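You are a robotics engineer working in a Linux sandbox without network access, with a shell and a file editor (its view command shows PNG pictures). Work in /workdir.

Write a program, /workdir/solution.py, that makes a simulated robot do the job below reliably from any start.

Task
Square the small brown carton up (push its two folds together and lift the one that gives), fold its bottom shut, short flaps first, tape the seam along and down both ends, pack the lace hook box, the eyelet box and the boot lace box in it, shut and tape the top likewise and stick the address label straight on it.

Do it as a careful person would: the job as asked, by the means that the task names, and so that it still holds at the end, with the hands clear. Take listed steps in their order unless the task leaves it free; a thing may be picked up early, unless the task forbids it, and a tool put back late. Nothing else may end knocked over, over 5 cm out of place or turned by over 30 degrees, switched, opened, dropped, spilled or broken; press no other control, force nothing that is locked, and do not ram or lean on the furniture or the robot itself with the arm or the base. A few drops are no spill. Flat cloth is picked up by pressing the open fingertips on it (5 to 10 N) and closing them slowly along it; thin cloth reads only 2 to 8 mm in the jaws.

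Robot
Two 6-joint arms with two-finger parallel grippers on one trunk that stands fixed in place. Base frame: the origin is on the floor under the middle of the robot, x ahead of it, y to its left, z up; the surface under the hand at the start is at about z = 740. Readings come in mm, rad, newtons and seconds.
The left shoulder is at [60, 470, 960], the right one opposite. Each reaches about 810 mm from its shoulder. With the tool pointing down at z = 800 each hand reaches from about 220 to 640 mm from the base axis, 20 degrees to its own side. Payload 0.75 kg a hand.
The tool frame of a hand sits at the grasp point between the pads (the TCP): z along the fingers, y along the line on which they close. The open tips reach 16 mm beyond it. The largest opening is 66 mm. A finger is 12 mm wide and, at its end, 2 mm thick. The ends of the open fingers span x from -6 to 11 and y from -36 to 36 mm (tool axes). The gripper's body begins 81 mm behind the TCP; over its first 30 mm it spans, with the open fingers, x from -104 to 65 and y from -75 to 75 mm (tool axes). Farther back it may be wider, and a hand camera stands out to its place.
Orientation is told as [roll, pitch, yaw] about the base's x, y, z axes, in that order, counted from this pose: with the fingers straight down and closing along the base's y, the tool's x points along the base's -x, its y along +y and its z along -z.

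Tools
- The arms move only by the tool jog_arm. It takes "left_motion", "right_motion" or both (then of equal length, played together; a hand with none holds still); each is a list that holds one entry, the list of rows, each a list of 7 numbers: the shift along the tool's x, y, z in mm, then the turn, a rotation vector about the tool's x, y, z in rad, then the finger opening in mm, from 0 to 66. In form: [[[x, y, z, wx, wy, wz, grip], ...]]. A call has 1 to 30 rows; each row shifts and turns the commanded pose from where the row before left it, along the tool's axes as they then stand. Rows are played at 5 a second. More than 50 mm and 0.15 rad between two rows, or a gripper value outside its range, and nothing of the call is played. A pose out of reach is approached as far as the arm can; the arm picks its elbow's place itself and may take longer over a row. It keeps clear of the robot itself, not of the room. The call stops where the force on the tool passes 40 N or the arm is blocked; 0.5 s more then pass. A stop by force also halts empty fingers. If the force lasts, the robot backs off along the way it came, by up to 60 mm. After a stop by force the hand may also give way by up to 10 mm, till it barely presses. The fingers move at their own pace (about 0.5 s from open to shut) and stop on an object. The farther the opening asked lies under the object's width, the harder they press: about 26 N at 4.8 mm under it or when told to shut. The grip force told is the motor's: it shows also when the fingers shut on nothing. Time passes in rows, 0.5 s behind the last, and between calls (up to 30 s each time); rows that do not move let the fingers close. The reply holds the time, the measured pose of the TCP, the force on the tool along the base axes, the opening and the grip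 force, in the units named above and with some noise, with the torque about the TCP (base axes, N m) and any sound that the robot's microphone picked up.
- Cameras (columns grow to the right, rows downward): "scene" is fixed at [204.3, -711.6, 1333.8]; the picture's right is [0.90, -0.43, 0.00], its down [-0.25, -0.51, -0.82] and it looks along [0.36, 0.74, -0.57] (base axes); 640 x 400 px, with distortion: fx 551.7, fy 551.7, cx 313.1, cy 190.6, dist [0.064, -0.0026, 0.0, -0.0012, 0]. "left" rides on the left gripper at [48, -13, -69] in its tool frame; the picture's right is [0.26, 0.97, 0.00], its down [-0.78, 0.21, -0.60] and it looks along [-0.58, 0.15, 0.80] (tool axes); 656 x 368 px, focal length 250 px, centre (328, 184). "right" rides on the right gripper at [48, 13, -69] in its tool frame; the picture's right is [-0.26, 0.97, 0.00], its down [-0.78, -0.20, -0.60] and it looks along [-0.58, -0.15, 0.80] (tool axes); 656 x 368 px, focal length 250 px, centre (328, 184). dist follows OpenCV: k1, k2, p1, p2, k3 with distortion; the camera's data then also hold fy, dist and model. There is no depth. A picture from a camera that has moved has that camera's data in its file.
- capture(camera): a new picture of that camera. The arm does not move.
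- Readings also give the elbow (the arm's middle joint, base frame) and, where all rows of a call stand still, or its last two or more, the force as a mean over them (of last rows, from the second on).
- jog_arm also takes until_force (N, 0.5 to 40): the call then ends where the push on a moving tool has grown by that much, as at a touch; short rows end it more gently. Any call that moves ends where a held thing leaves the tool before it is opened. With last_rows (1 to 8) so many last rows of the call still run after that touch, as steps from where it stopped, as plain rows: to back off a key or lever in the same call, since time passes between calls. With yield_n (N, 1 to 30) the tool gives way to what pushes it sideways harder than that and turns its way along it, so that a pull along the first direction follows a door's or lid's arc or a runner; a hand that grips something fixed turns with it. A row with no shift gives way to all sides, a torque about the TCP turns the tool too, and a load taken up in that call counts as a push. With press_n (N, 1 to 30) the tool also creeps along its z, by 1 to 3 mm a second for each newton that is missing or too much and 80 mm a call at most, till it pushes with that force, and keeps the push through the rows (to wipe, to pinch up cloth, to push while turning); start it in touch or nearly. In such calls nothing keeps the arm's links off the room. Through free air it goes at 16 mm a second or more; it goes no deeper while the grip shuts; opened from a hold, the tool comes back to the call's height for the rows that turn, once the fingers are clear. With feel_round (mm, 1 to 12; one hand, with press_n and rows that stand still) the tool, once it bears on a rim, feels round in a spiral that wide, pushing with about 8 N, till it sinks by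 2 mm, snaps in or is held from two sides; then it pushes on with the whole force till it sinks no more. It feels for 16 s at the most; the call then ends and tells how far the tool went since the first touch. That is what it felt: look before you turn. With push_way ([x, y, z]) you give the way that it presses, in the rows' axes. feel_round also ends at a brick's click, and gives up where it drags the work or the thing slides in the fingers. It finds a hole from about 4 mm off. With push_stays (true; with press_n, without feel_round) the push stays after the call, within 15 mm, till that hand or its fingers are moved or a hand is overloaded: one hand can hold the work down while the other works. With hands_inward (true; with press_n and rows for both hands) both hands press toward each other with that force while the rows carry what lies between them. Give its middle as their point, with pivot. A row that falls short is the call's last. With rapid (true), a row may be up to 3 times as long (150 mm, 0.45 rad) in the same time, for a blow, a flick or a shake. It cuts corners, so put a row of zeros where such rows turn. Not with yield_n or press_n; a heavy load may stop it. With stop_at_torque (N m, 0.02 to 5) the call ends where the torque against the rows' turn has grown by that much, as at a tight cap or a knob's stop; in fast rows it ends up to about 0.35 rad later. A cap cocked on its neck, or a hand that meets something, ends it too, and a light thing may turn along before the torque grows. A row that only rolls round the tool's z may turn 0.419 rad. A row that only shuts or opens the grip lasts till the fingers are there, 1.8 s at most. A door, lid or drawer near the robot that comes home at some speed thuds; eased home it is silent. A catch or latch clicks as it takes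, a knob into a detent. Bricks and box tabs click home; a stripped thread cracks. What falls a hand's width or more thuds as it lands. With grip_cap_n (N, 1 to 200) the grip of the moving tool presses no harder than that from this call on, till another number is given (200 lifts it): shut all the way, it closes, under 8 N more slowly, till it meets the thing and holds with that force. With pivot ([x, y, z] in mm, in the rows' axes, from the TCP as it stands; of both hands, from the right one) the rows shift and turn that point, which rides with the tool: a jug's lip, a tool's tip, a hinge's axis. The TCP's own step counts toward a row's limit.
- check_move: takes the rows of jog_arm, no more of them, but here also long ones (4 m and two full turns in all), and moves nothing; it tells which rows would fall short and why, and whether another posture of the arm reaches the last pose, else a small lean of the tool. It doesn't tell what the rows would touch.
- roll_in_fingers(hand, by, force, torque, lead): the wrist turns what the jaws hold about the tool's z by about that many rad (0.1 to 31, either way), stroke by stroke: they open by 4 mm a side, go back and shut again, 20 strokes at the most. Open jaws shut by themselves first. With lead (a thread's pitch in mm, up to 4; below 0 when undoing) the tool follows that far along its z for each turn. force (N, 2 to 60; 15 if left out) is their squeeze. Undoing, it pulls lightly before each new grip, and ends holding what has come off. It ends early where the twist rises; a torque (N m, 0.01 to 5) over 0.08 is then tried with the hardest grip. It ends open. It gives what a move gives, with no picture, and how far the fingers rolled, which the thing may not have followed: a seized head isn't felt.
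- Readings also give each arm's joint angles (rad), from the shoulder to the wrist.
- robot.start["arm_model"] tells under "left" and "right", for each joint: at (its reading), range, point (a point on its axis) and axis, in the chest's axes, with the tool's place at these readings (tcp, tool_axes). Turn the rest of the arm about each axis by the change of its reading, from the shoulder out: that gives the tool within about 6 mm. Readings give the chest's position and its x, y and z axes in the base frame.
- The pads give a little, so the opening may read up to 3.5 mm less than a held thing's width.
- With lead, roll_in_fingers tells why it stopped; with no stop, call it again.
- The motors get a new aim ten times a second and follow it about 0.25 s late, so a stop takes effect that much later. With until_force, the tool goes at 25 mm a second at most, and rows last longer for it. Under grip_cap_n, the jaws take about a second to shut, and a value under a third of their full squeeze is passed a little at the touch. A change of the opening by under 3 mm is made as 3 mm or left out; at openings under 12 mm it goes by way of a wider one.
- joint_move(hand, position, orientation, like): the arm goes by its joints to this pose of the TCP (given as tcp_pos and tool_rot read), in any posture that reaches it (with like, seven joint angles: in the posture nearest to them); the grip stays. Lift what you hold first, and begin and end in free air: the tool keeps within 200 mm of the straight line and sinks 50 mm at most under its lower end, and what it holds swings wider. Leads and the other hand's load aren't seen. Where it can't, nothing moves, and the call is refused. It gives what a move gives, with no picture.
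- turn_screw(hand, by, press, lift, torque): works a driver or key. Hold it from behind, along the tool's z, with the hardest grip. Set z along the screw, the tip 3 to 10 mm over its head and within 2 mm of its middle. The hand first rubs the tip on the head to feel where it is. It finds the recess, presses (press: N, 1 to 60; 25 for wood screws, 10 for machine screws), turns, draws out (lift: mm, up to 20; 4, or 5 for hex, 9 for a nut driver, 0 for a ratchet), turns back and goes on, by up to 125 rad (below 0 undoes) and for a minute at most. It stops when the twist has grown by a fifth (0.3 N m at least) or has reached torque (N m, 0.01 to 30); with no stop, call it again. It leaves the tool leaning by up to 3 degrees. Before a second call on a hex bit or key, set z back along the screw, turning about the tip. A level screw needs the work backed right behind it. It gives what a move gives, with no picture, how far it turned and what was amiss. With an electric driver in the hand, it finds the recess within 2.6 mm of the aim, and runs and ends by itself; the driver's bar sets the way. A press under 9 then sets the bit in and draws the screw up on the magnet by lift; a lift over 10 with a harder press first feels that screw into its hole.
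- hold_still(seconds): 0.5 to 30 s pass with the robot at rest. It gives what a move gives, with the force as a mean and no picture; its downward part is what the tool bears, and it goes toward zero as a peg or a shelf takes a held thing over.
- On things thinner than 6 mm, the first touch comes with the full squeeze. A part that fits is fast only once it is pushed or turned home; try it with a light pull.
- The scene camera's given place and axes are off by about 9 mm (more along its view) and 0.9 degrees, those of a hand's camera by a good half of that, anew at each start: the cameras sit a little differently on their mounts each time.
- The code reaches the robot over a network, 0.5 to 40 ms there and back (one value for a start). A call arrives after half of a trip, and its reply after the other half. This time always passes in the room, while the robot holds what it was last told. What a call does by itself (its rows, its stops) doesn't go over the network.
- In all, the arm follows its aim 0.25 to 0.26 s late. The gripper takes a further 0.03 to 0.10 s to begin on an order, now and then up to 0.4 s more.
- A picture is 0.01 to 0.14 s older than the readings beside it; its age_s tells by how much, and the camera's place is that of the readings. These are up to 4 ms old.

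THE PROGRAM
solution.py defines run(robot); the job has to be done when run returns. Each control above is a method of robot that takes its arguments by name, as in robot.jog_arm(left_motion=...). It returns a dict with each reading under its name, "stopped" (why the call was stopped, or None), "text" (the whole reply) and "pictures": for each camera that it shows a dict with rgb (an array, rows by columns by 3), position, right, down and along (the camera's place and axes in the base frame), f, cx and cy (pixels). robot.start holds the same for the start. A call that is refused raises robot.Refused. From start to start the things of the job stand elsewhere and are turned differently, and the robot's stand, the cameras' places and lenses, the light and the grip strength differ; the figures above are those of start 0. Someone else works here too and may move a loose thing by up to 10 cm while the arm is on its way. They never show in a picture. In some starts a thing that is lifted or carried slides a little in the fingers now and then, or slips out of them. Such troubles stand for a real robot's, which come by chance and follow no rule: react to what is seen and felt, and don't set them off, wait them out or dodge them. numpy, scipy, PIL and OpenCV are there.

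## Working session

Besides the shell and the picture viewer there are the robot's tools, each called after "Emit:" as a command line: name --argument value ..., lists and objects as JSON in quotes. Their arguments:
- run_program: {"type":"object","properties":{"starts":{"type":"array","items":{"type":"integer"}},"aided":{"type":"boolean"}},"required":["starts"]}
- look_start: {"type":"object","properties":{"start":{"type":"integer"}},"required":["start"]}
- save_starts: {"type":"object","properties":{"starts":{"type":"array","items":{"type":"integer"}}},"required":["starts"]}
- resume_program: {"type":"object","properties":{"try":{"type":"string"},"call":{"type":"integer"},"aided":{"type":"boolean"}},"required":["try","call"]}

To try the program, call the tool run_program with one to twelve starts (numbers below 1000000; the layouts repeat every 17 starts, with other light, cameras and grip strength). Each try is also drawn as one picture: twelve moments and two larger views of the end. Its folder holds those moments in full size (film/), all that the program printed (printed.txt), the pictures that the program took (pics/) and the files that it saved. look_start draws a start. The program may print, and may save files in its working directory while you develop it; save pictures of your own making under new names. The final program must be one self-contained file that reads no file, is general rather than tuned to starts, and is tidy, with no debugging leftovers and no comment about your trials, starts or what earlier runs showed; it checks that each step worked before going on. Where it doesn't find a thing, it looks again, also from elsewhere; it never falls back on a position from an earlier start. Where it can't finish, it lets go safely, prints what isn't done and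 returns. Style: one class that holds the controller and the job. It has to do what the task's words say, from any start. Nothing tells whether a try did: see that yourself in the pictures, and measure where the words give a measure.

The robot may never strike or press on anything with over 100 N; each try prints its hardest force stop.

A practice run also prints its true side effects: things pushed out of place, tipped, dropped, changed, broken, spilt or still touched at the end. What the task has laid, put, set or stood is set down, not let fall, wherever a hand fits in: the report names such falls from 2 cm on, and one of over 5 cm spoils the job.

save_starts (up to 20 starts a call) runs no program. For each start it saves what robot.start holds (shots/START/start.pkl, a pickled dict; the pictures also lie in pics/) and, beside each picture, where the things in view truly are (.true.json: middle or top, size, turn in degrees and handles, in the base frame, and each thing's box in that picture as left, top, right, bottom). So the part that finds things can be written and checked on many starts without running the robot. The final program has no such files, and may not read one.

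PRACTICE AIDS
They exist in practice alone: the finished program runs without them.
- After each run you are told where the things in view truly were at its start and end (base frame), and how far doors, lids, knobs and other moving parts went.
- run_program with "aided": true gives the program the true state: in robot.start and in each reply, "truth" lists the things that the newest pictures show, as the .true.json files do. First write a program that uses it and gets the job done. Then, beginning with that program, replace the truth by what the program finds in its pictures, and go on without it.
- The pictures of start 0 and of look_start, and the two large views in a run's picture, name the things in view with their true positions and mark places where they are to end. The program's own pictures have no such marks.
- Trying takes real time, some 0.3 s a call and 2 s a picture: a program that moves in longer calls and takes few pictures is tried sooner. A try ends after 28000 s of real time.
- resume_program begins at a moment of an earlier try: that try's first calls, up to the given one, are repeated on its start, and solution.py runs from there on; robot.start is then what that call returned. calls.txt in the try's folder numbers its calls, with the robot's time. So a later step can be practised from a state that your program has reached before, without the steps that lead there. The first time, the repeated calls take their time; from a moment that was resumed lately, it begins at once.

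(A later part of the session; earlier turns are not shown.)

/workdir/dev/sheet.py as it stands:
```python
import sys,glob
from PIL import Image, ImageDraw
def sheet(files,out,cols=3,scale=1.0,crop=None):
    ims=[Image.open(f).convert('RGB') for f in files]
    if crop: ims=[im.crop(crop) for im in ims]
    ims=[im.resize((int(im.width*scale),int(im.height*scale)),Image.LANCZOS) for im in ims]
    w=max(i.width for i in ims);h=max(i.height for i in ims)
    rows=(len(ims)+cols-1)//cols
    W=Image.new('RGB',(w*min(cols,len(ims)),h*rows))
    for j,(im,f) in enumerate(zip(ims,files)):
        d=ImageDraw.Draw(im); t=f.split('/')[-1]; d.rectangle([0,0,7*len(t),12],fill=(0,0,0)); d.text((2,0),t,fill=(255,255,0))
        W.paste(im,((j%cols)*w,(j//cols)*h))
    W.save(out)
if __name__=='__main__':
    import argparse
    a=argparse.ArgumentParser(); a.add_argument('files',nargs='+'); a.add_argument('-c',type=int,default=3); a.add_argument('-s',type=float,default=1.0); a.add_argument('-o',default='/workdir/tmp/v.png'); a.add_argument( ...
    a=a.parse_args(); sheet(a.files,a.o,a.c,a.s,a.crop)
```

View /workdir/tmp/v.png

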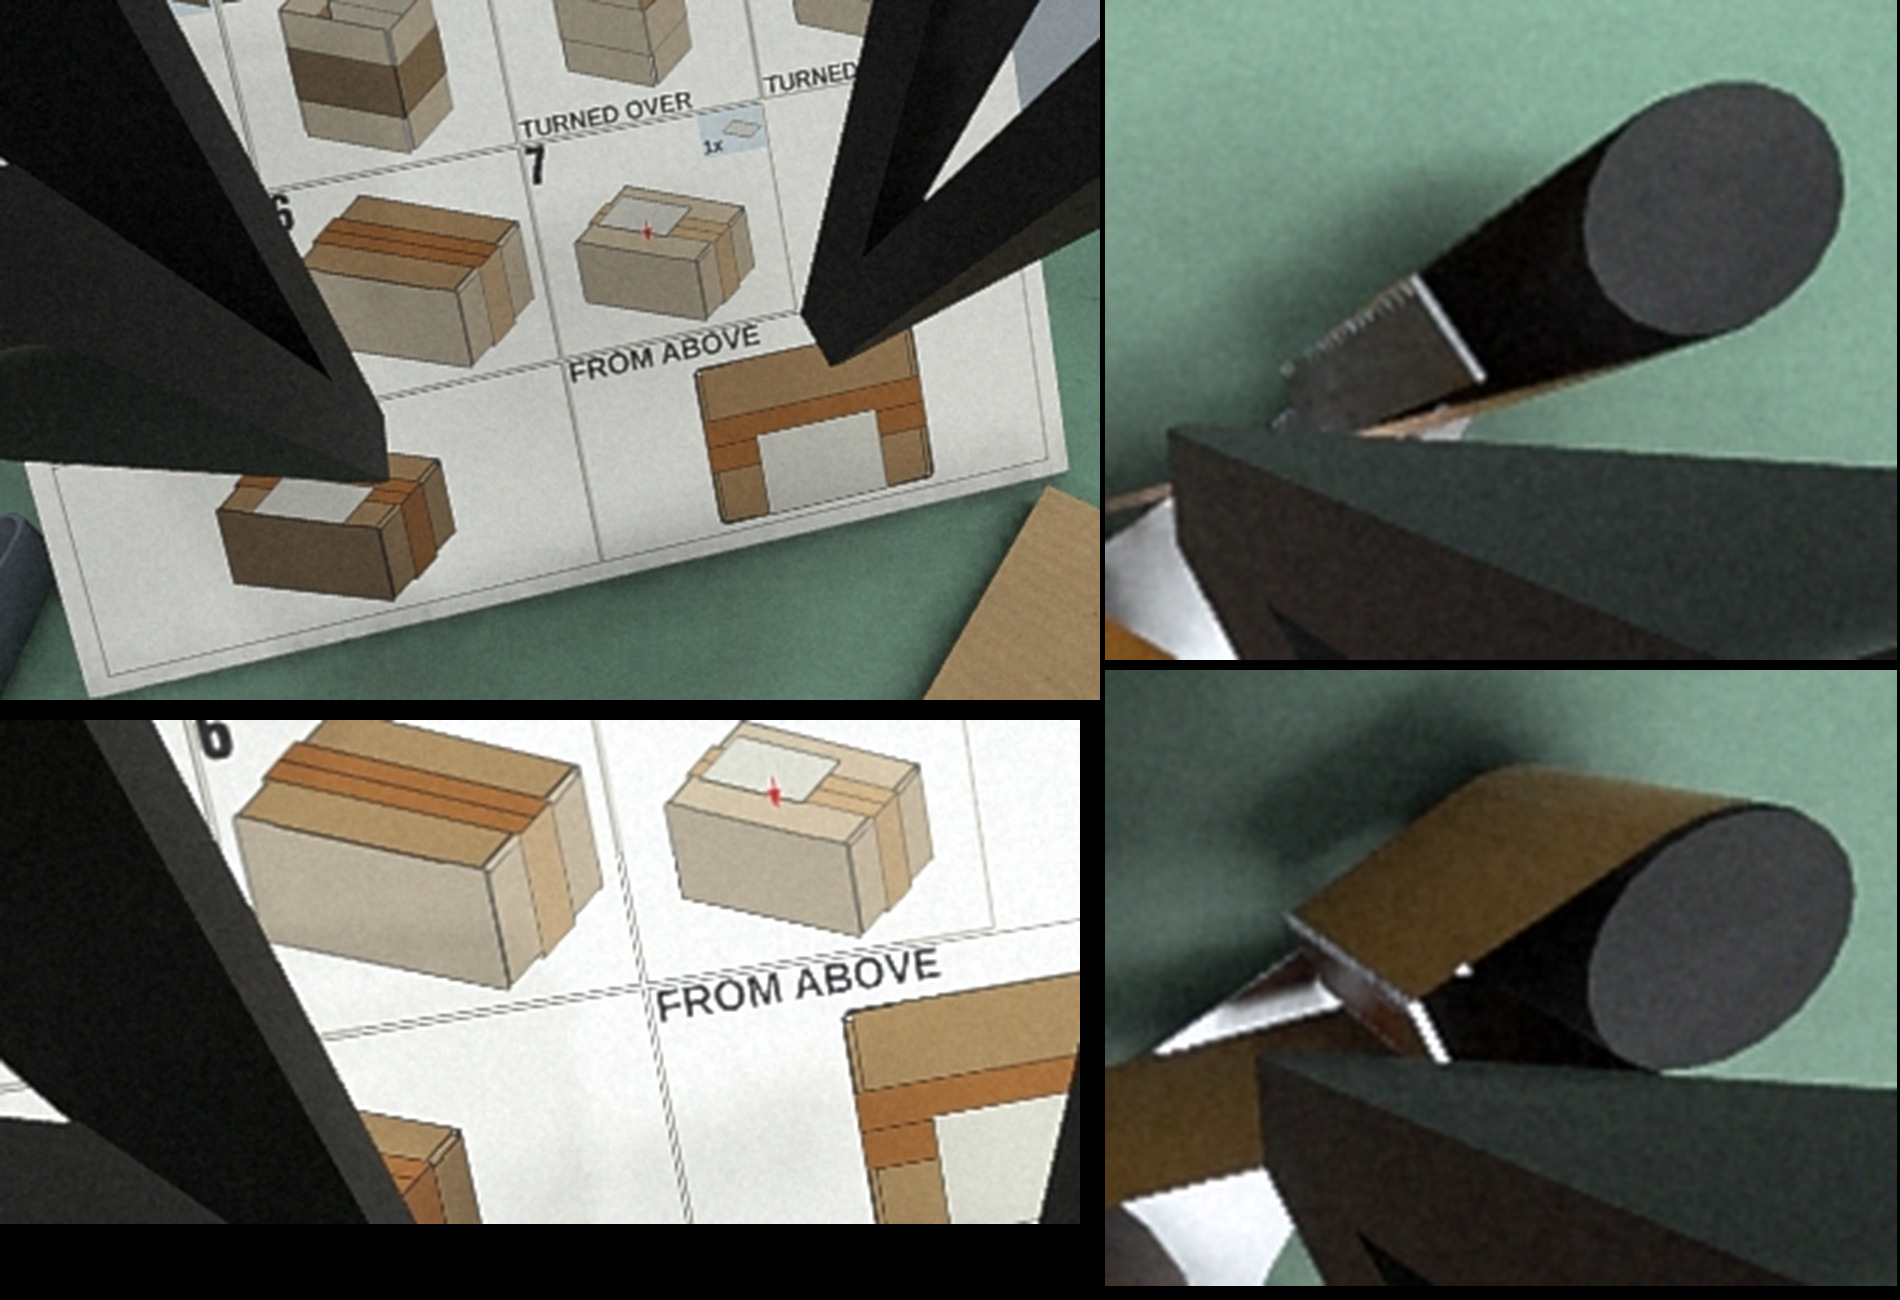

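```bash
cd /workdir
cat > dev/kin.py <<'E'
import numpy as np
from scipy.spatial.transform import Rotation as Rot
R0=np.diag([-1.,1,-1])
def rx(a): c,s=np.cos(a),np.sin(a); return np.array([[1,0,0],[0,c,-s],[0,s,c]])
def ry(a): c,s=np.cos(a),np.sin(a); return np.array([[c,0,s],[0,1,0],[-s,0,c]])
def rz(a): c,s=np.cos(a),np.sin(a); return np.array([[c,-s,0],[s,c,0],[0,0,1]])
def rpy2R(r): return rz(r[2])@ry(r[1])@rx(r[0])@R0
def R2rpy(R): return Rot.from_matrix(R@R0).as_euler('xyz')
def deg(r,p,y): return rpy2R(np.radians([r,p,y]))
L1=np.hypot(300,60); A1=np.arctan2(60,300); L2=300.; L3=200.
LO=np.array([-3.054,-1.815,0.035,-3.054,-1.8326,-3.054]); HI=np.array([3.054,1.2217,3.1067,3.054,2.199,3.054])
SG={'right':1,'left':-1}
def shoulder(h): return np.array([60,-470.*SG[h],960])
def q6(q7): return np.array([q7[0],q7[1],q7[3],q7[4],q7[5],q7[6]])
def q7(q): return [float(v) for v in (q[0],q[1],0,q[2],q[3],q[4],q[5])]
def chain(h,q):
    s=SG[h]; S=shoulder(h); A=rz(s*q[0]); E=S+A@ry(q[1]+A1)@[0,0,L1]; F=A@ry(q[1]+q[2]); W=E+F@[0,0,L2]
    G=F@rz(s*q[3]); H=G@ry(q[4]); R=H@rz(s*q[5]); P=W+R[:,2]*L3
    axes=np.array([[0,0,s],A[:,1],A[:,1],s*F[:,2],G[:,1],s*H[:,2]]); pts=np.array([S,S,E,W,W,W])
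    return P,R,axes,pts
def fk(h,q): return chain(h,q)[:2]
def jac(h,q):
    P,R,a,p=chain(h,q); return np.vstack([np.cross(a,P-p).T,a.T])
def ik(h,p,R,near=None):
    s=SG[h]; d=np.asarray(p,float)-R[:,2]*L3-shoulder(h); r=np.hypot(d[0],d[1]); D=np.hypot(r,d[2])
    c=(D*D-L1*L1-L2*L2)/(2*L1*L2)
    if abs(c)>1: return None
    e=np.arccos(c); a=np.arctan2(d[1],d[0]); up=np.arctan2(r,d[2])-np.arctan2(L2*np.sin(e),L1+L2*np.cos(e))
    q1=up-A1; q2=e+A1; M=(rz(a)@ry(q1+q2)).T@R
    b=np.arccos(np.clip(M[2,2],-1,1)); u=np.arctan2(M[1,2],M[0,2]); v=np.arctan2(M[2,1],-M[2,0])
    wrap=lambda x:(x+np.pi)%(2*np.pi)-np.pi
    sols=[np.array([s*a,q1,q2,s*u,b,s*v]),np.array([s*a,q1,q2,wrap(s*u+np.pi),-b,wrap(s*v+np.pi)])]
    sols=[q for q in sols if (q>=LO).all() and (q<=HI).all()]
    if not sols: return None
    near=np.array([0,0,0,0,1,0.]) if near is None else near
    return min(sols,key=lambda q:np.abs(q-near)[3:].sum())
if __name__=='__main__':
    import pickle
    for s in range(0,17,3):
        d=pickle.load(open(f'shots/{s}/start.pkl','rb'))
        for h in SG:
            q=q6(d[h+'_joint angles']); p,R=fk(h,q); Rm=rpy2R(d[h+'_tool_rot'])
            print(s,h,np.round(p-d[h+'_tcp_pos'],1),np.round(np.degrees(Rot.from_matrix(R@Rm.T).as_rotvec()),2),np.round(ik(h,d[h+'_tcp_pos'],Rm,q)-q,3))
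    print(ik('right',[480,-200,980],deg(0,-25,0)), '0.67, 0.3, 1.527, -0.307, 1.011, 0.796')
    print(ik('left',[470,100,870],deg(0,-25,-45)), '0.726, 0.557, 1.513, 0.044, 0.668, -0.084')
E
python3 dev/kin.py
```

```text
0 right [ 0.3  0.6 -0.4] [0.04 0.01 0.12] [-0.    -0.003  0.003 -0.    -0.     0.002]
0 left [ 0.2 -0.2 -0.2] [-0.06 -0.02 -0.06] [ 0.    -0.    -0.    -0.001  0.002  0.001]
3 right [ 0.2 -0.1 -0.5] [0.07 0.07 0.04] [ 0.001 -0.001 -0.001 -0.002  0.001  0.002]
3 left [ 0.1 -0.4 -0.6] [0.02 0.01 0.  ] [-0.    -0.002  0.001  0.     0.    -0.001]
6 right [ 0.4  0.4 -1.1] [-0.06  0.04 -0.  ] [ 0.    -0.003  0.     0.     0.001  0.   ]
6 left [ 0.4 -0.2 -0.4] [0.04 0.07 0.  ] [ 0.001 -0.002  0.003 -0.001 -0.001  0.001]
9 right [ 0.3 -0.2 -0.2] [-0.02 -0.   -0.01] [ 0.001 -0.    -0.001  0.     0.     0.001]
9 left [ 0.2 -0.4 -0.1] [-0.08  0.01 -0.05] [ 0.    -0.001  0.001 -0.001  0.001  0.001]
12 right [ 0.3  0.5 -0.7] [-0.08  0.05  0.  ] [-0.001 -0.003  0.001  0.001  0.    -0.001]
12 left [ 0.1 -0.9 -0.3] [-0.07  0.09 -0.1 ] [-0.    -0.003  0.003 -0.002 -0.     0.002]
15 right [ 0.   0.4 -0.5] [0.02 0.1  0.11] [-0.    -0.002  0.001 -0.001 -0.001  0.002]
15 left [ 0.6 -0.2 -0.1] [-0.09 -0.01  0.05] [ 0.001 -0.001  0.001 -0.001  0.001  0.   ]
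[ 0.67767655  0.27496055  1.53538244 -0.31898526  1.00644887  0.80504178] 0.67, 0.3, 1.527, -0.307, 1.011, 0.796
[ 0.7249087   0.52306676  1.52817954  0.04194503  0.65513987 -0.0881021 ] 0.726, 0.557, 1.513, 0.044, 0.668, -0.084
```

```bash
cd /workdir; sed '/^if __name__/,$d' dev/kin.py > dev/kin_inc.py; cat > dev/base1.py <<'E'
import time,pickle
class B:
    def __init__(s,robot):
        s.r=robot; s.last=robot.start; s.log=[]
        s.cmd={h:s.pose(h) for h in SG}
        s.q={h:q6(s.last[h+'_joint angles']) for h in SG}
        s.grip={h:66. for h in SG}
    def pose(s,h): return np.array(s.last[h+'_tcp_pos']),rpy2R(s.last[h+'_tool_rot'])
    def rows(s,h,poses):
        out=[]
        for p,R in poses:
            p0,Ra=s.cmd[h]; out.append([*map(float,Ra.T@(p-p0)),*map(float,Rot.from_matrix(Ra.T@R).as_rotvec()),float(s.grip[h])]); s.cmd[h]=(p,R)
        return out
    def goq(s,**k):
        n=1
        for h,q in k.items():
            m=1
            while True:
                P=[fk(h,s.q[h]+(q-s.q[h])*i/m) for i in range(m+1)]
                if max(max(np.linalg.norm(a[0]-b[0])/40,np.linalg.norm(Rot.from_matrix(a[1].T@b[1]).as_rotvec())/0.13) for a,b in zip(P,P[1:]))<1: break
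                m+=1
            n=max(n,m)
        R={h:s.rows(h,[fk(h,s.q[h]+(q-s.q[h])*i/n) for i in range(1,n+1)]) for h,q in k.items()}
        for i in range(0,n,30):
            s.last=s.r.jog_arm(**{h+'_motion':[R[h][i:i+30]] for h in R})
            if s.last['stopped']: print('STOP',s.last['stopped'])
        for h,q in k.items():
            s.log.append(dict(h=h,q0=s.q[h],qc=q,qm=q6(s.last[h+'_joint angles']),f=s.last[h+'_force'],t=s.last[h+'_wrist_torque'],pose=s.pose(h)))
            s.q[h]=q
    def cap(s,c):
        r=s.r.capture(camera=c); s.log.append(dict(cam=c,pic=r['pictures'][c],last={k:v for k,v in s.last.items() if k not in('pictures','truth')})); return r
E
cat dev/kin_inc.py dev/base1.py > solution.py; cat >> solution.py <<'E'
def run(robot):
    b=B(robot); rng=np.random.default_rng(1)
    T={t['name']:t for t in robot.start['truth']}
    c=T['small brown carton']; a=np.radians(c['yaw']); C=np.array(c['centre'])+70*np.array([np.cos(a),np.sin(a),0])
    b.cap('scene')
    for h in ('right','left'):
        if h=='left': b.goq(right=ik('right',[300,-600,1050],deg(0,0,0)))
        else: b.goq(left=ik('left',[330,330,1050],deg(0,0,0)))
        n=0
        while n<22:
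            p=np.array([rng.uniform(280,560),rng.uniform(-480,0) if h=='right' else rng.uniform(-230,150),rng.uniform(880,1050)])
            R=Rot.random(random_state=rng).as_matrix()
            if R[2,2]>0.05: continue
            q=ik(h,p,R,b.q[h])
            if q is None or q[2]<0.45 or (q<LO+.15).any() or (q>HI-.15).any() or q[4]<0.2 or abs(q[5])>2.4 or abs(q[3])>1.9: continue
            sg=SG[h]; cam=p+R@[48,13*sg,-69]; look=R@[-0.30,-0.08*sg,0.95]
            d=C-cam
            if look@d/np.linalg.norm(d)<0.96: continue
            if min(fk(h,b.q[h]+(q-b.q[h])*t)[0][2] for t in np.linspace(0,1,9))<875: continue
            if max(fk(h,b.q[h]+(q-b.q[h])*t)[0][0] for t in np.linspace(0,1,9))>570: continue
            b.grip[h]=66. if n%4 else 0.
            b.goq(**{h:q}); b.cap(h); n+=1
    b.grip['left']=66.; b.grip['right']=66.
    b.goq(left=ik('left',[380,150,1000],deg(-60,0,0)))
    for R in (deg(0,0,0),deg(0,0,90),deg(0,0,-45)):
        b.goq(right=ik('right',[380,-150,900],R)); b.cap('left'); b.cap('scene')
    pickle.dump(dict(log=b.log,truth=robot.start['truth']),open('log.pkl','wb'))
E
```

```text
(no output)
```

Emit:
run_program --starts '[11,7,5]' --aided true

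```text
start 11: the program ran to its end; ended at 206 s after 105 calls; force stops 0; side effects: none; picture: runs/005_start11/film.png
truly, at the start (base frame, mm): small brown carton middle [418.0, -100.0, 742.0], turned -90.0 degrees; lace hook box middle [369.0, 117.0, 766.0], turned 87.0 degrees; small brown carton inside top [373.0, -100.0, 813.0], turned -90.0 degrees; eyelet box middle [374.0, 204.0, 765.0], turned 86.0 degrees; boot lace box middle [379.0, 288.0, 764.0], turned 86.0 degrees; address label middle [522.0, 220.0, 815.0], turned -90.0 degrees; label feeder middle [548.0, 220.0, 777.0], turned -90.0 degrees; goods board middle [374.0, 202.0, 744.0], turned 87.0 degrees; small brown carton left bottom flap middle [336.0, -70.0, 748.0], turned to 0.0 degrees (shut 90.0, open 0.0); small brown carton front bottom flap middle [332.0, -100.0, 742.0], turned to 0.0 degrees (shut 90.0, open 0.0); small brown carton left wall middle [418.0, -70.0, 748.0], turned to 2.0 degrees (shut 90.0, open 0.0); small brown carton back bottom flap middle [332.0, -240.0, 751.0], turned to 0.0 degrees (shut 90.0, open 0.0); small brown carton right bottom flap middle [336.0, -270.0, 744.0], turned to -0.0 degrees (shut 90.0, open 0.0); small brown carton back wall middle [418.0, -240.0, 751.0], turned to 178.0 degrees (shut 90.0, open 0.0); small brown carton left top flap middle [500.0, -70.0, 748.0], turned to 0.0 degrees (shut 90.0, open 0.0); small brown carton front top flap middle [504.0, -100.0, 742.0], turned to 0.0 degrees (shut 90.0, open 0.0)
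truly, at the end (base frame, mm): small brown carton middle [418.0, -100.0, 742.0], turned -90.0 degrees; lace hook box middle [369.0, 117.0, 766.0], turned 87.0 degrees; small brown carton inside top [373.0, -100.0, 813.0], turned -90.0 degrees; eyelet box middle [374.0, 204.0, 765.0], turned 86.0 degrees; boot lace box middle [379.0, 288.0, 764.0], turned 86.0 degrees; address label middle [522.0, 220.0, 815.0], turned -90.0 degrees; small brown carton front bottom flap middle [332.0, -100.0, 742.0], turned to 0.0 degrees (shut 90.0, open 0.0); small brown carton back wall middle [418.0, -240.0, 751.0], turned to 178.0 degrees (shut 90.0, open 0.0); small brown carton left wall middle [418.0, -70.0, 748.0], turned to 2.0 degrees (shut 90.0, open 0.0); small brown carton back bottom flap middle [332.0, -240.0, 751.0], turned to 0.0 degrees (shut 90.0, open 0.0); small brown carton left bottom flap middle [336.0, -70.0, 748.0], turned to 0.0 degrees (shut 90.0, open 0.0); small brown carton right wall middle [418.0, -270.0, 744.0], turned to 2.0 degrees (shut 90.0, open 0.0); small brown carton right bottom flap middle [336.0, -270.0, 744.0], turned to -0.0 degrees (shut 90.0, open 0.0); small brown carton front top flap middle [504.0, -100.0, 742.0], turned to 0.0 degrees (shut 90.0, open 0.0); small brown carton back top flap middle [504.0, -240.0, 751.0], turned to 0.0 degrees (shut 90.0, open 0.0); small brown carton left top flap middle [500.0, -70.0, 748.0], turned to 0.0 degrees (shut 90.0, open 0.0)
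truly, parts that move: small brown carton left bottom flap turns from 90 (shut) to 0 (open) degrees: 0 at the start, 0 to 0 on the way, 0 at the end; small brown carton front bottom flap turns from 90 (shut) to 0 (open) degrees: 0 at the start, 0 to 0 on the way, 0 at the end; small brown carton left wall turns from 90 (shut) to 0 (open) degrees: 2 at the start, 2 to 2 on the way, 2 at the end; small brown carton back bottom flap turns from 90 (shut) to 0 (open) degrees: 0 at the start, 0 to 0 on the way, 0 at the end; small brown carton right bottom flap turns from 90 (shut) to 0 (open) degrees: -0 at the start, -0 to -0 on the way, -0 at the end; small brown carton back wall turns from 90 (shut) to 0 (open) degrees: 178 at the start, 178 to 178 on the way, 178 at the end; small brown carton left top flap turns from 90 (shut) to 0 (open) degrees: 0 at the start, 0 to 0 on the way, 0 at the end; small brown carton front top flap turns from 90 (shut) to 0 (open) degrees: 0 at the start, 0 to 0 on the way, 0 at the end

start 7: the program ran to its end; ended at 196 s after 103 calls; force stops 0; side effects: none; picture: runs/005_start7/film.png
truly, at the start (base frame, mm): small brown carton middle [440.0, -61.0, 742.0], turned -93.0 degrees; lace hook box middle [322.0, 318.0, 766.0], turned -87.0 degrees; small brown carton inside top [395.0, -58.0, 813.0], turned -93.0 degrees; eyelet box middle [327.0, 231.0, 765.0], turned -87.0 degrees; boot lace box middle [331.0, 147.0, 764.0], turned -87.0 degrees; address label middle [522.0, 281.0, 815.0], turned -90.0 degrees; small brown carton left bottom flap middle [359.0, -26.0, 748.0], turned to 0.0 degrees (shut 90.0, open 0.0); small brown carton front bottom flap middle [353.0, -56.0, 742.0], turned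 to 0.0 degrees (shut 90.0, open 0.0); small brown carton left wall middle [441.0, -31.0, 748.0], turned to 2.0 degrees (shut 90.0, open 0.0); small brown carton back bottom flap middle [346.0, -196.0, 751.0], turned to 0.0 degrees (shut 90.0, open 0.0); small brown carton back wall middle [432.0, -200.0, 751.0], turned to 178.0 degrees (shut 90.0, open 0.0); small brown carton right bottom flap middle [348.0, -226.0, 744.0], turned to -0.0 degrees (shut 90.0, open 0.0); small brown carton left top flap middle [524.0, -35.0, 748.0], turned to 0.0 degrees (shut 90.0, open 0.0); small brown carton front top flap middle [526.0, -65.0, 742.0], turned to 0.0 degrees (shut 90.0, open 0.0); small brown carton right wall middle [430.0, -231.0, 744.0], turned to 2.0 degrees (shut 90.0, open 0.0); goods board middle [327.0, 233.0, 744.0], turned -87.0 degrees
truly, at the end (base frame, mm): small brown carton middle [440.0, -61.0, 742.0], turned -93.0 degrees; lace hook box middle [322.0, 318.0, 766.0], turned -87.0 degrees; small brown carton inside top [395.0, -58.0, 813.0], turned -93.0 degrees; boot lace box middle [331.0, 147.0, 764.0], turned -87.0 degrees; address label middle [522.0, 281.0, 815.0], turned -90.0 degrees; small brown carton back bottom flap middle [346.0, -196.0, 751.0], turned to 0.0 degrees (shut 90.0, open 0.0); small brown carton back wall middle [432.0, -200.0, 751.0], turned to 178.0 degrees (shut 90.0, open 0.0); small brown carton right bottom flap middle [348.0, -226.0, 744.0], turned to -0.0 degrees (shut 90.0, open 0.0); small brown carton right wall middle [430.0, -231.0, 744.0], turned to 2.0 degrees (shut 90.0, open 0.0); small brown carton front bottom flap middle [353.0, -56.0, 742.0], turned to 0.0 degrees (shut 90.0, open 0.0); small brown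 carton left bottom flap middle [359.0, -26.0, 748.0], turned to 0.0 degrees (shut 90.0, open 0.0); small brown carton left wall middle [441.0, -31.0, 748.0], turned to 2.0 degrees (shut 90.0, open 0.0); small brown carton back top flap middle [518.0, -205.0, 751.0], turned to 0.0 degrees (shut 90.0, open 0.0); small brown carton right top flap middle [513.0, -235.0, 744.0], turned to -0.0 degrees (shut 90.0, open 0.0); small brown carton front top flap middle [526.0, -65.0, 742.0], turned to 0.0 degrees (shut 90.0, open 0.0); small brown carton left top flap middle [524.0, -35.0, 748.0], turned to 0.0 degrees (shut 90.0, open 0.0)
truly, parts that move: small brown carton left bottom flap turns from 90 (shut) to 0 (open) degrees: 0 at the start, 0 to 0 on the way, 0 at the end; small brown carton front bottom flap turns from 90 (shut) to 0 (open) degrees: 0 at the start, 0 to 0 on the way, 0 at the end; small brown carton left wall turns from 90 (shut) to 0 (open) degrees: 2 at the start, 2 to 2 on the way, 2 at the end; small brown carton back bottom flap turns from 90 (shut) to 0 (open) degrees: 0 at the start, 0 to 0 on the way, 0 at the end; small brown carton back wall turns from 90 (shut) to 0 (open) degrees: 178 at the start, 178 to 178 on the way, 178 at the end; small brown carton right bottom flap turns from 90 (shut) to 0 (open) degrees: -0 at the start, -0 to -0 on the way, -0 at the end; small brown carton left top flap turns from 90 (shut) to 0 (open) degrees: 0 at the start, 0 to 0 on the way, 0 at the end; small brown carton front top flap turns from 90 (shut) to 0 (open) degrees: 0 at the start, 0 to 0 on the way, 0 at the end

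start 5: the program ran to its end; ended at 196 s after 105 calls; force stops 0; side effects: none; picture: runs/005_start5/film.png
truly, at the start (base frame, mm): small brown carton middle [405.0, -157.0, 742.0], turned -93.0 degrees; lace hook box middle [316.0, 203.0, 766.0], turned -86.0 degrees; small brown carton inside top [361.0, -155.0, 813.0], turned -93.0 degrees; eyelet box middle [321.0, 117.0, 765.0], turned -86.0 degrees; boot lace box middle [327.0, 33.0, 764.0], turned -86.0 degrees; address label middle [461.0, 171.0, 815.0], turned -101.0 degrees; small brown carton back wall middle [398.0, -297.0, 751.0], turned to 178.0 degrees (shut 90.0, open 0.0); small brown carton left wall middle [407.0, -127.0, 748.0], turned to 2.0 degrees (shut 90.0, open 0.0); small brown carton left bottom flap middle [325.0, -122.0, 748.0], turned to 0.0 degrees (shut 90.0, open 0.0); small brown carton front bottom flap middle [319.0, -152.0, 742.0], turned to 0.0 degrees (shut 90.0, open 0.0); small brown carton back bottom flap middle [312.0, -292.0, 751.0], turned to 0.0 degrees (shut 90.0, open 0.0); small brown carton right wall middle [396.0, -327.0, 744.0], turned to 2.0 degrees (shut 90.0, open 0.0); small brown carton right bottom flap middle [314.0, -322.0, 744.0], turned to -0.0 degrees (shut 90.0, open 0.0); small brown carton left top flap middle [489.0, -131.0, 748.0], turned to 0.0 degrees (shut 90.0, open 0.0); small brown carton front top flap middle [492.0, -162.0, 742.0], turned to 0.0 degrees (shut 90.0, open 0.0); small brown carton back top flap middle [484.0, -301.0, 751.0], turned to 0.0 degrees (shut 90.0, open 0.0)
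truly, at the end (base frame, mm): small brown carton middle [405.0, -157.0, 742.0], turned -93.0 degrees; lace hook box middle [316.0, 203.0, 766.0], turned -86.0 degrees; small brown carton inside top [361.0, -155.0, 813.0], turned -93.0 degrees; eyelet box middle [321.0, 117.0, 765.0], turned -86.0 degrees; boot lace box middle [327.0, 33.0, 764.0], turned -86.0 degrees; address label middle [461.0, 171.0, 815.0], turned -101.0 degrees; small brown carton left wall middle [407.0, -127.0, 748.0], turned to 2.0 degrees (shut 90.0, open 0.0); small brown carton left bottom flap middle [325.0, -122.0, 748.0], turned to 0.0 degrees (shut 90.0, open 0.0); small brown carton front bottom flap middle [319.0, -152.0, 742.0], turned to 0.0 degrees (shut 90.0, open 0.0); small brown carton left top flap middle [489.0, -131.0, 748.0], turned to 0.0 degrees (shut 90.0, open 0.0); small brown carton front top flap middle [492.0, -162.0, 742.0], turned to 0.0 degrees (shut 90.0, open 0.0); small brown carton back wall middle [398.0, -297.0, 751.0], turned to 178.0 degrees (shut 90.0, open 0.0); small brown carton back bottom flap middle [312.0, -292.0, 751.0], turned to 0.0 degrees (shut 90.0, open 0.0); small brown carton right wall middle [396.0, -327.0, 744.0], turned to 2.0 degrees (shut 90.0, open 0.0); small brown carton back top flap middle [484.0, -301.0, 751.0], turned to 0.0 degrees (shut 90.0, open 0.0); label feeder middle [486.0, 167.0, 777.0], turned -101.0 degrees
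truly, parts that move: small brown carton back wall turns from 90 (shut) to 0 (open) degrees: 178 at the start, 178 to 178 on the way, 178 at the end; small brown carton left wall turns from 90 (shut) to 0 (open) degrees: 2 at the start, 2 to 2 on the way, 2 at the end; small brown carton left bottom flap turns from 90 (shut) to 0 (open) degrees: 0 at the start, 0 to 0 on the way, 0 at the end; small brown carton front bottom flap turns from 90 (shut) to 0 (open) degrees: 0 at the start, 0 to 0 on the way, 0 at the end; small brown carton back bottom flap turns from 90 (shut) to 0 (open) degrees: 0 at the start, 0 to 0 on the way, 0 at the end; small brown carton right wall turns from 90 (shut) to 0 (open) degrees: 2 at the start, 2 to 2 on the way, 2 at the end; small brown carton right bottom flap turns from 90 (shut) to 0 (open) degrees: -0 at the start, -0 to -0 on the way, -0 at the end; small brown carton left top flap turns from 90 (shut) to 0 (open) degrees: 0 at the start, 0 to 0 on the way, 0 at the end
```

```bash
cd /workdir; ls runs; ls -la --time-style=full-iso runs/*/log.pkl runs/*/solution.py
```

```text
002_start15
003_start15
004_start15
005_start11
005_start5
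005_start7
-rw-r--r-- 1 agent agent     2387 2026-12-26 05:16:19.853244613 +0000 runs/003_start15/solution.py
-rw-r--r-- 1 agent agent     2680 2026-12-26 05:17:59.746858582 +0000 runs/004_start15/solution.py
-rw-r--r-- 1 agent agent 37238348 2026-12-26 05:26:20.981582065 +0000 runs/005_start11/log.pkl
-rw-r--r-- 1 agent agent     5233 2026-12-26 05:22:06.350284796 +0000 runs/005_start11/solution.py
-rw-r--r-- 1 agent agent 37238591 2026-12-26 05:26:06.493581454 +0000 runs/005_start5/log.pkl
-rw-r--r-- 1 agent agent     5233 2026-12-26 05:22:07.434372362 +0000 runs/005_start5/solution.py
-rw-r--r-- 1 agent agent 37238723 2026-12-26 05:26:03.557581330 +0000 runs/005_start7/log.pkl
-rw-r--r-- 1 agent agent     5233 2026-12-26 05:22:10.316391683 +0000 runs/005_start7/solution.py
```

```bash
cd /workdir; cat > dev/an1.py <<'E'
import pickle,sys,numpy as np
sys.path.insert(0,'dev')
from kin import *
np.set_printoptions(precision=4,suppress=True,linewidth=200)
for s in (11,7,5):
    L=pickle.load(open(f'runs/005_start{s}/log.pkl','rb'))['log']
    for h in SG:
        M=[l for l in L if l.get('h')==h]
        d=np.array([l['qc']-l['q0'] for l in M]); e=np.array([l['qm']-l['qc'] for l in M])
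        tau=np.array([jac(h,l['qm']).T@np.r_[np.array(l['f'])/1000,0,0,0]+jac(h,l['qm'])[3:].T@np.array(l['t']) for l in M])
        print(s,h)
        for nm,sg in (('+',1),('-',-1)):
            print(' ',nm,np.array([e[sg*d[:,j]>0.1,j].mean() for j in range(6)]),np.array([e[sg*d[:,j]>0.1,j].std() for j in range(6)]),'tau',np.array([tau[sg*d[:,j]>0.1,j].mean() for j in range(6)]).round(2))
        print('  kp',np.array([np.polyfit(e[:,j],tau[:,j],1)[0] for j in range(6)]).round(1),'res',np.array([np.std(tau[:,j]-np.polyval(np.polyfit(e[:,j],tau[:,j],1),e[:,j])) for j in range(6)]).round(3))
E
python3 dev/an1.py; python3 dev/sheet.py $(ls runs/005_start11/pics/*.png | tail -6) 
```

```text
11 right
  + [-0.0036 -0.0072 -0.0074  0.0063 -0.0049 -0.0151] [0.0042 0.0073 0.0039 0.0061 0.0049 0.0119] tau [-0.19  0.89 -2.87  0.25  1.69 -0.04]
  - [-0.0006  0.0241  0.0111  0.0102  0.0082  0.0014] [0.0054 0.0085 0.0061 0.0064 0.0062 0.0078] tau [-0.43  0.44  3.5   0.03 -0.63  0.01]
  kp [  -4.4   10.8  257.7   -3.8 -106.6    1.9] res [1.052 1.125 1.923 0.495 1.981 0.039]
11 left
  + [-0.0014 -0.0084 -0.0107 -0.0094 -0.0044 -0.0012] [0.0023 0.0024 0.0021 0.0048 0.0035 0.0074] tau [-0.09  0.1  -3.13  0.03  0.89 -0.03]
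  - [ 0.0027  0.0281  0.0061 -0.0055  0.0058  0.0014] [0.0017 0.0079 0.0043 0.0111 0.0043 0.0085] tau [ 0.08  0.67  3.86 -0.23 -0.15  0.01]
  kp [ 40.6  24.3 351.8 -11.2 -68.3   1.3] res [1.401 1.086 1.523 0.482 2.509 0.043]
7 right
  + [-0.0144 -0.0182 -0.0023  0.0194 -0.0047 -0.0232] [0.0206 0.015  0.0205 0.0241 0.0081 0.0304] tau [-0.55 -0.08 -2.48  0.26  0.82 -0.02]
  - [-0.0243  0.0209  0.0206  0.0234  0.0153 -0.0022] [0.0434 0.0113 0.0238 0.0237 0.0157 0.015 ] tau [-0.21  0.75  3.12 -0.11 -0.67  0.02]
  kp [  1.6  22.2  46.9  -1.9 -48.5   1.2] res [1.186 1.087 2.494 0.433 1.892 0.055]
7 left
  + [-0.0025 -0.0033 -0.0101 -0.0099 -0.0005 -0.0002] [0.0015 0.0063 0.0037 0.0043 0.0049 0.0054] tau [ 0.09  0.98 -2.21  0.05  1.21 -0.04]
  - [ 0.0035  0.0274  0.0018 -0.0052  0.0056  0.0079] [0.0014 0.006  0.0077 0.0079 0.0041 0.0065] tau [ 0.17  1.23  3.27 -0.11 -0.46  0.04]
  kp [ 18.4  21.3 265.   11.3 -41.    3.4] res [1.234 0.854 1.873 0.361 2.143 0.075]
5 right
  + [-0.0057 -0.0113 -0.0041  0.0033 -0.0049 -0.0161] [0.005  0.0069 0.0053 0.0069 0.0053 0.0164] tau [-0.26  1.16 -2.79  0.34  1.55 -0.02]
  - [0.001  0.0192 0.0147 0.0088 0.0055 0.0008] [0.0065 0.008  0.0061 0.0088 0.0064 0.0113] tau [-0.49  0.48  3.46 -0.07 -0.79  0.03]
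  kp [ -19.5    2.9  234.7   -3.8 -171.4    0.9] res [0.986 0.974 1.762 0.443 1.603 0.048]
5 left
  + [-0.0031 -0.0061 -0.0114 -0.0048  0.0001 -0.0066] [0.0012 0.0032 0.003  0.0065 0.0042 0.0035] tau [ 0.28  0.16 -2.54 -0.    1.09 -0.02]
  - [0.0022 0.0301 0.0054 0.0071 0.007  0.0032] [0.0028 0.0062 0.0074 0.0038 0.0033 0.0076] tau [ 0.7   1.58  3.22 -0.45  0.44  0.01]
  kp [  32.9   60.5  269.   -12.  -169.8    0.4] res [1.494 1.205 1.258 0.603 1.833 0.054]
```

View /workdir/tmp/v.png

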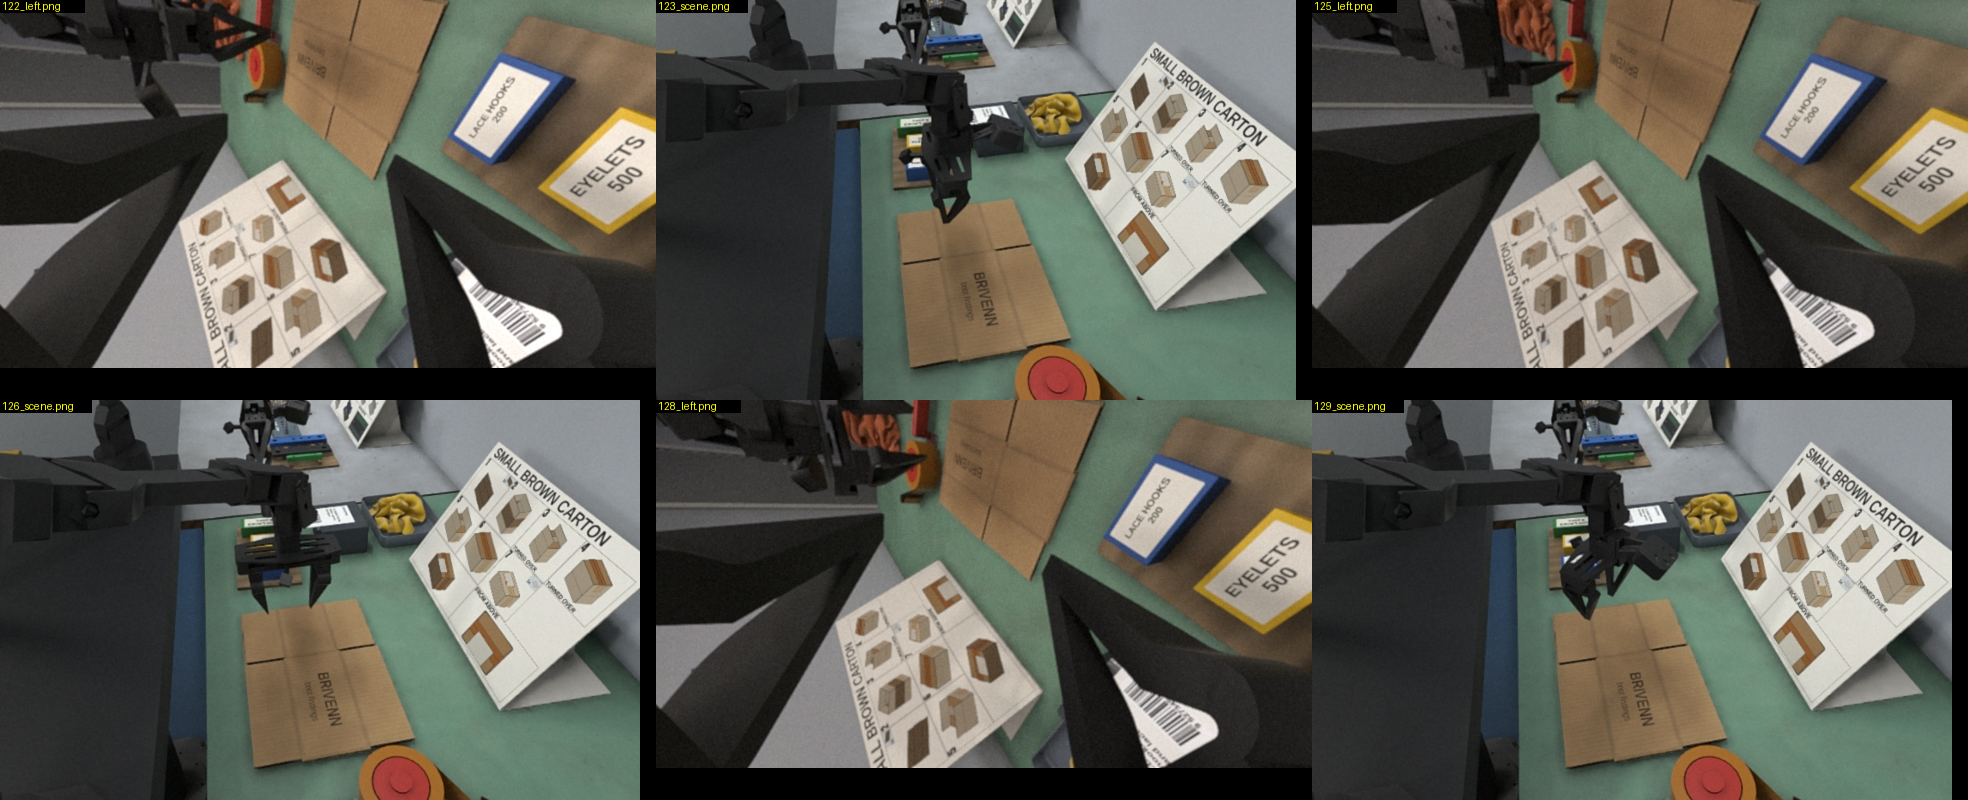

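```bash
cd /workdir; cat > dev/an2.py <<'E'
import pickle,sys,numpy as np
sys.path.insert(0,'dev')
from kin import *
np.set_printoptions(precision=1,suppress=True,linewidth=200)
L=pickle.load(open(f'runs/005_start7/log.pkl','rb'))['log']
h='right'
for i,l in enumerate(L[:48]):
    if l.get('h')==h:
        p,R=fk(h,l['qc']); pm,Rm=l['pose']
        print(np.sign(l['qc']-l['q0']).astype(int),np.round((l['qm']-l['qc'])*1000),pm-p,np.degrees(Rot.from_matrix(Rm@R.T).as_rotvec()),l['f'])
    elif 'cam' in l:
        ex=[x for x in l['last']['text'].split('\n') if not x.startswith(('left_','right_','chest','time','right joints','left joints'))]
        if ex: print(ex)
E
python3 dev/an2.py
```

```text
[-1 -1  1  1 -1 -1] [  2.  19. -10.  11.  16. -10.] [-1.1  3.1 -2.9] [0.3 0.9 0.6] [10.4, 4.6, -3.1]
[-1 -1 -1  1  1  1] [  1.  24.  14.  14.   3. -22.] [-1.1  3.1 -5.5] [1.7 0.4 0.4] [-0.1, 1.1, -7.7]
[ 1  1  1  1 -1 -1] [ 1. -4. -8. -1. 24.  2.] [1.1 1.  6.7] [ 0.9 -1.1  0.6] [1.2, -2.3, 5.1]
[-1  1 -1 -1  1 -1] [ 8.  1. 10. 17.  3. -6.] [-0.7  4.7  1.4] [ 1.  -0.  -0.2] [-8.9, 5.9, 2.5]
[ 1  1 -1 -1  1 -1] [-3. -7. -2.  7.  1.  0.] [-0.2 -1.   3.8] [ 0.7  0.2 -0.3] [-13.8, -20.2, -5.3]
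[-1 -1  1  1 -1  1] [ -0.  26. -11.  -3.  10.  -4.] [ 1.4  0.7 -8.5] [-1.4  0.6 -0.1] [8.1, 13.6, 2.9]
[-1  1  1  1  1  1] [  4.  -5.   3.   6.   3. -19.] [-0.5  2.   3. ] [ 0.2 -1.2  0.4] [1.9, -0.8, 3.3]
[ 1 -1  1 -1 -1 -1] [-1. 30. -8. 12. 16.  5.] [ 0.3  0.6 -5.2] [ 1.2  1.9 -0.2] [11.4, -2.4, -6.4]
[-1  1 -1 -1  1 -1] [ 4. -5. 15. 16. -6. -2.] [-1.   4.2  2. ] [ 0.9  0.2 -0.4] [-17.0, 4.7, 1.8]
[-1 -1  1  1 -1  1] [ -7.  19.  -3.  14.  21. -22.] [-0.6  1.  -0.7] [1.2 0.3 0.8] [9.3, -3.0, -1.2]
[ 1  1 -1  1 -1 -1] [ -6. -17.  14.  12.  13.  -4.] [-4.2 -1.6  5.1] [ 0.8  0.3 -0.2] [-8.6, -3.0, 3.2]
[ 1  1 -1 -1  1  1] [ -3. -19.  14.   9. -12.   1.] [-1.  -2.3  5. ] [ 1.  -0.1 -0.2] [-8.0, -13.1, -5.2]
[-1  1 -1  1  1 -1] [  3. -10.   4.  -5.  -1.   2.] [-1.3 -0.6  3.9] [-0.2 -0.5 -0.1] [-18.2, -8.6, -6.6]
[ 1 -1  1 -1 -1  1] [ -9.  24. -12.  18.  16. -18.] [ 1.3 -0.2 -7.7] [-0.4  1.5  0.3] [12.2, 8.2, 0.3]
[-1 -1  1  1  1 -1] [10. 22. -5.  9.  6. -3.] [ 0.6  2.7 -1.7] [0.8 0.5 0.5] [7.2, -3.8, -7.8]
[ 1 -1 -1 -1 -1  1] [-8. 14.  9. 11. 13. -5.] [-1.9 -2.6 -8.5] [-0.3  1.8 -0.2] [1.8, 0.2, -6.1]
[ 1  1  1 -1  1 -1] [ -1. -11.  -7.   6.   1.   5.] [0.8 0.7 6.7] [ 1.1 -0.3 -0.6] [0.9, -0.9, 1.2]
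[ 1  1  1 -1  1 -1] [-17. -37. -27.  80. -15.  18.] [ 5.4 -5.  10.3] [ 5.3  1.8 -5.1] [1.7, 2.5, 7.5]
["right hand out of reach, approached as far as the arm can: row 18 (row 18: the arm would meet the robot's body; short by 9.0 mm and 0.105 rad)"]
[-1  1 -1  1  1 -1] [-59. -42.  15.  51. -10.  16.] [ 14.1 -19.   11.4] [ 3.8  1.5 -4.5] [-7.4, -12.7, -2.5]
[ 1 -1  1  1 -1  1] [-67.  -8.  -2.  45.  -9.  11.] [ 16.  -13.7   0.5] [ 2.3  2.  -4.7] [5.8, 11.3, 2.1]
[-1 -1  1  1 -1  1] [-76.  23.  58.  67.  43. -51.] [-7.3 -9.  -7.9] [ 4.3  2.2 -3.8] [8.0, -0.6, -3.4]
[ 1  1 -1  1 -1  1] [ -42.  -31.   42.  187.   36. -112.] [-2.4 -9.4  4.4] [ 4.3  2.  -4.2] [-6.7, -5.0, 1.8]
[-1 -1 -1 -1  1 -1] [-124.   34.   83.   58.  -18.  -49.] [-22.2 -11.2 -32.3] [ 6.   2.9 -4.7] [2.3, -2.0, -6.8]
```

```bash
cd /workdir; cat > dev/an3.py <<'E'
import pickle,sys,numpy as np,cv2
sys.path.insert(0,'dev')
from kin import *
def flat_pts(T):
    c=T['small brown carton']; 
    a=np.array(T['small brown carton back wall']['centre'])-T['small brown carton left wall']['centre']; 
    yaw=np.radians(c['yaw']); u=np.array([np.cos(yaw),np.sin(yaw),0]); v=np.array([-u[1],u[0],0]); o=np.array([*c['centre'][:2],0])
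    return lambda P:np.array([o+u*p[0]+v*p[1]+[0,0,p[2]] for p in P])
OUT=[(-100,-117,748),(38,-117,752),(38,-50,752),(42,-50,752),(42,-121,752),(240,-121,751),(240,121,751),(42,121,752),(42,50,752),(38,50,752),(38,117,752),(-100,117,748)]
def proj(pic,P):
    d=P-pic['position']; z=d@pic['along']
    return np.c_[pic['cx']+pic['f']*(d@pic['right'])/z,pic['cy']+pic['f']*(d@pic['down'])/z]
if __name__=='__main__':
    D=pickle.load(open(f'runs/005_start11/log.pkl','rb')); T={t['name']:t for t in D['truth']}; W=flat_pts(T)
    ims=[]
    for l in [l for l in D['log'] if l.get('cam') in SG][0:44:5]:
        im=l['pic']['rgb'].copy(); cv2.polylines(im,[np.round(proj(l['pic'],W(OUT))*16).astype(np.int32)],True,(255,0,255),1,cv2.LINE_AA,4); ims.append(im)
    cv2.imwrite('tmp/v.png',np.vstack([np.hstack(ims[i:i+3]) for i in (0,3,6)])[...,::-1])
E
python3 dev/an3.py
```

```text
(no output)
```

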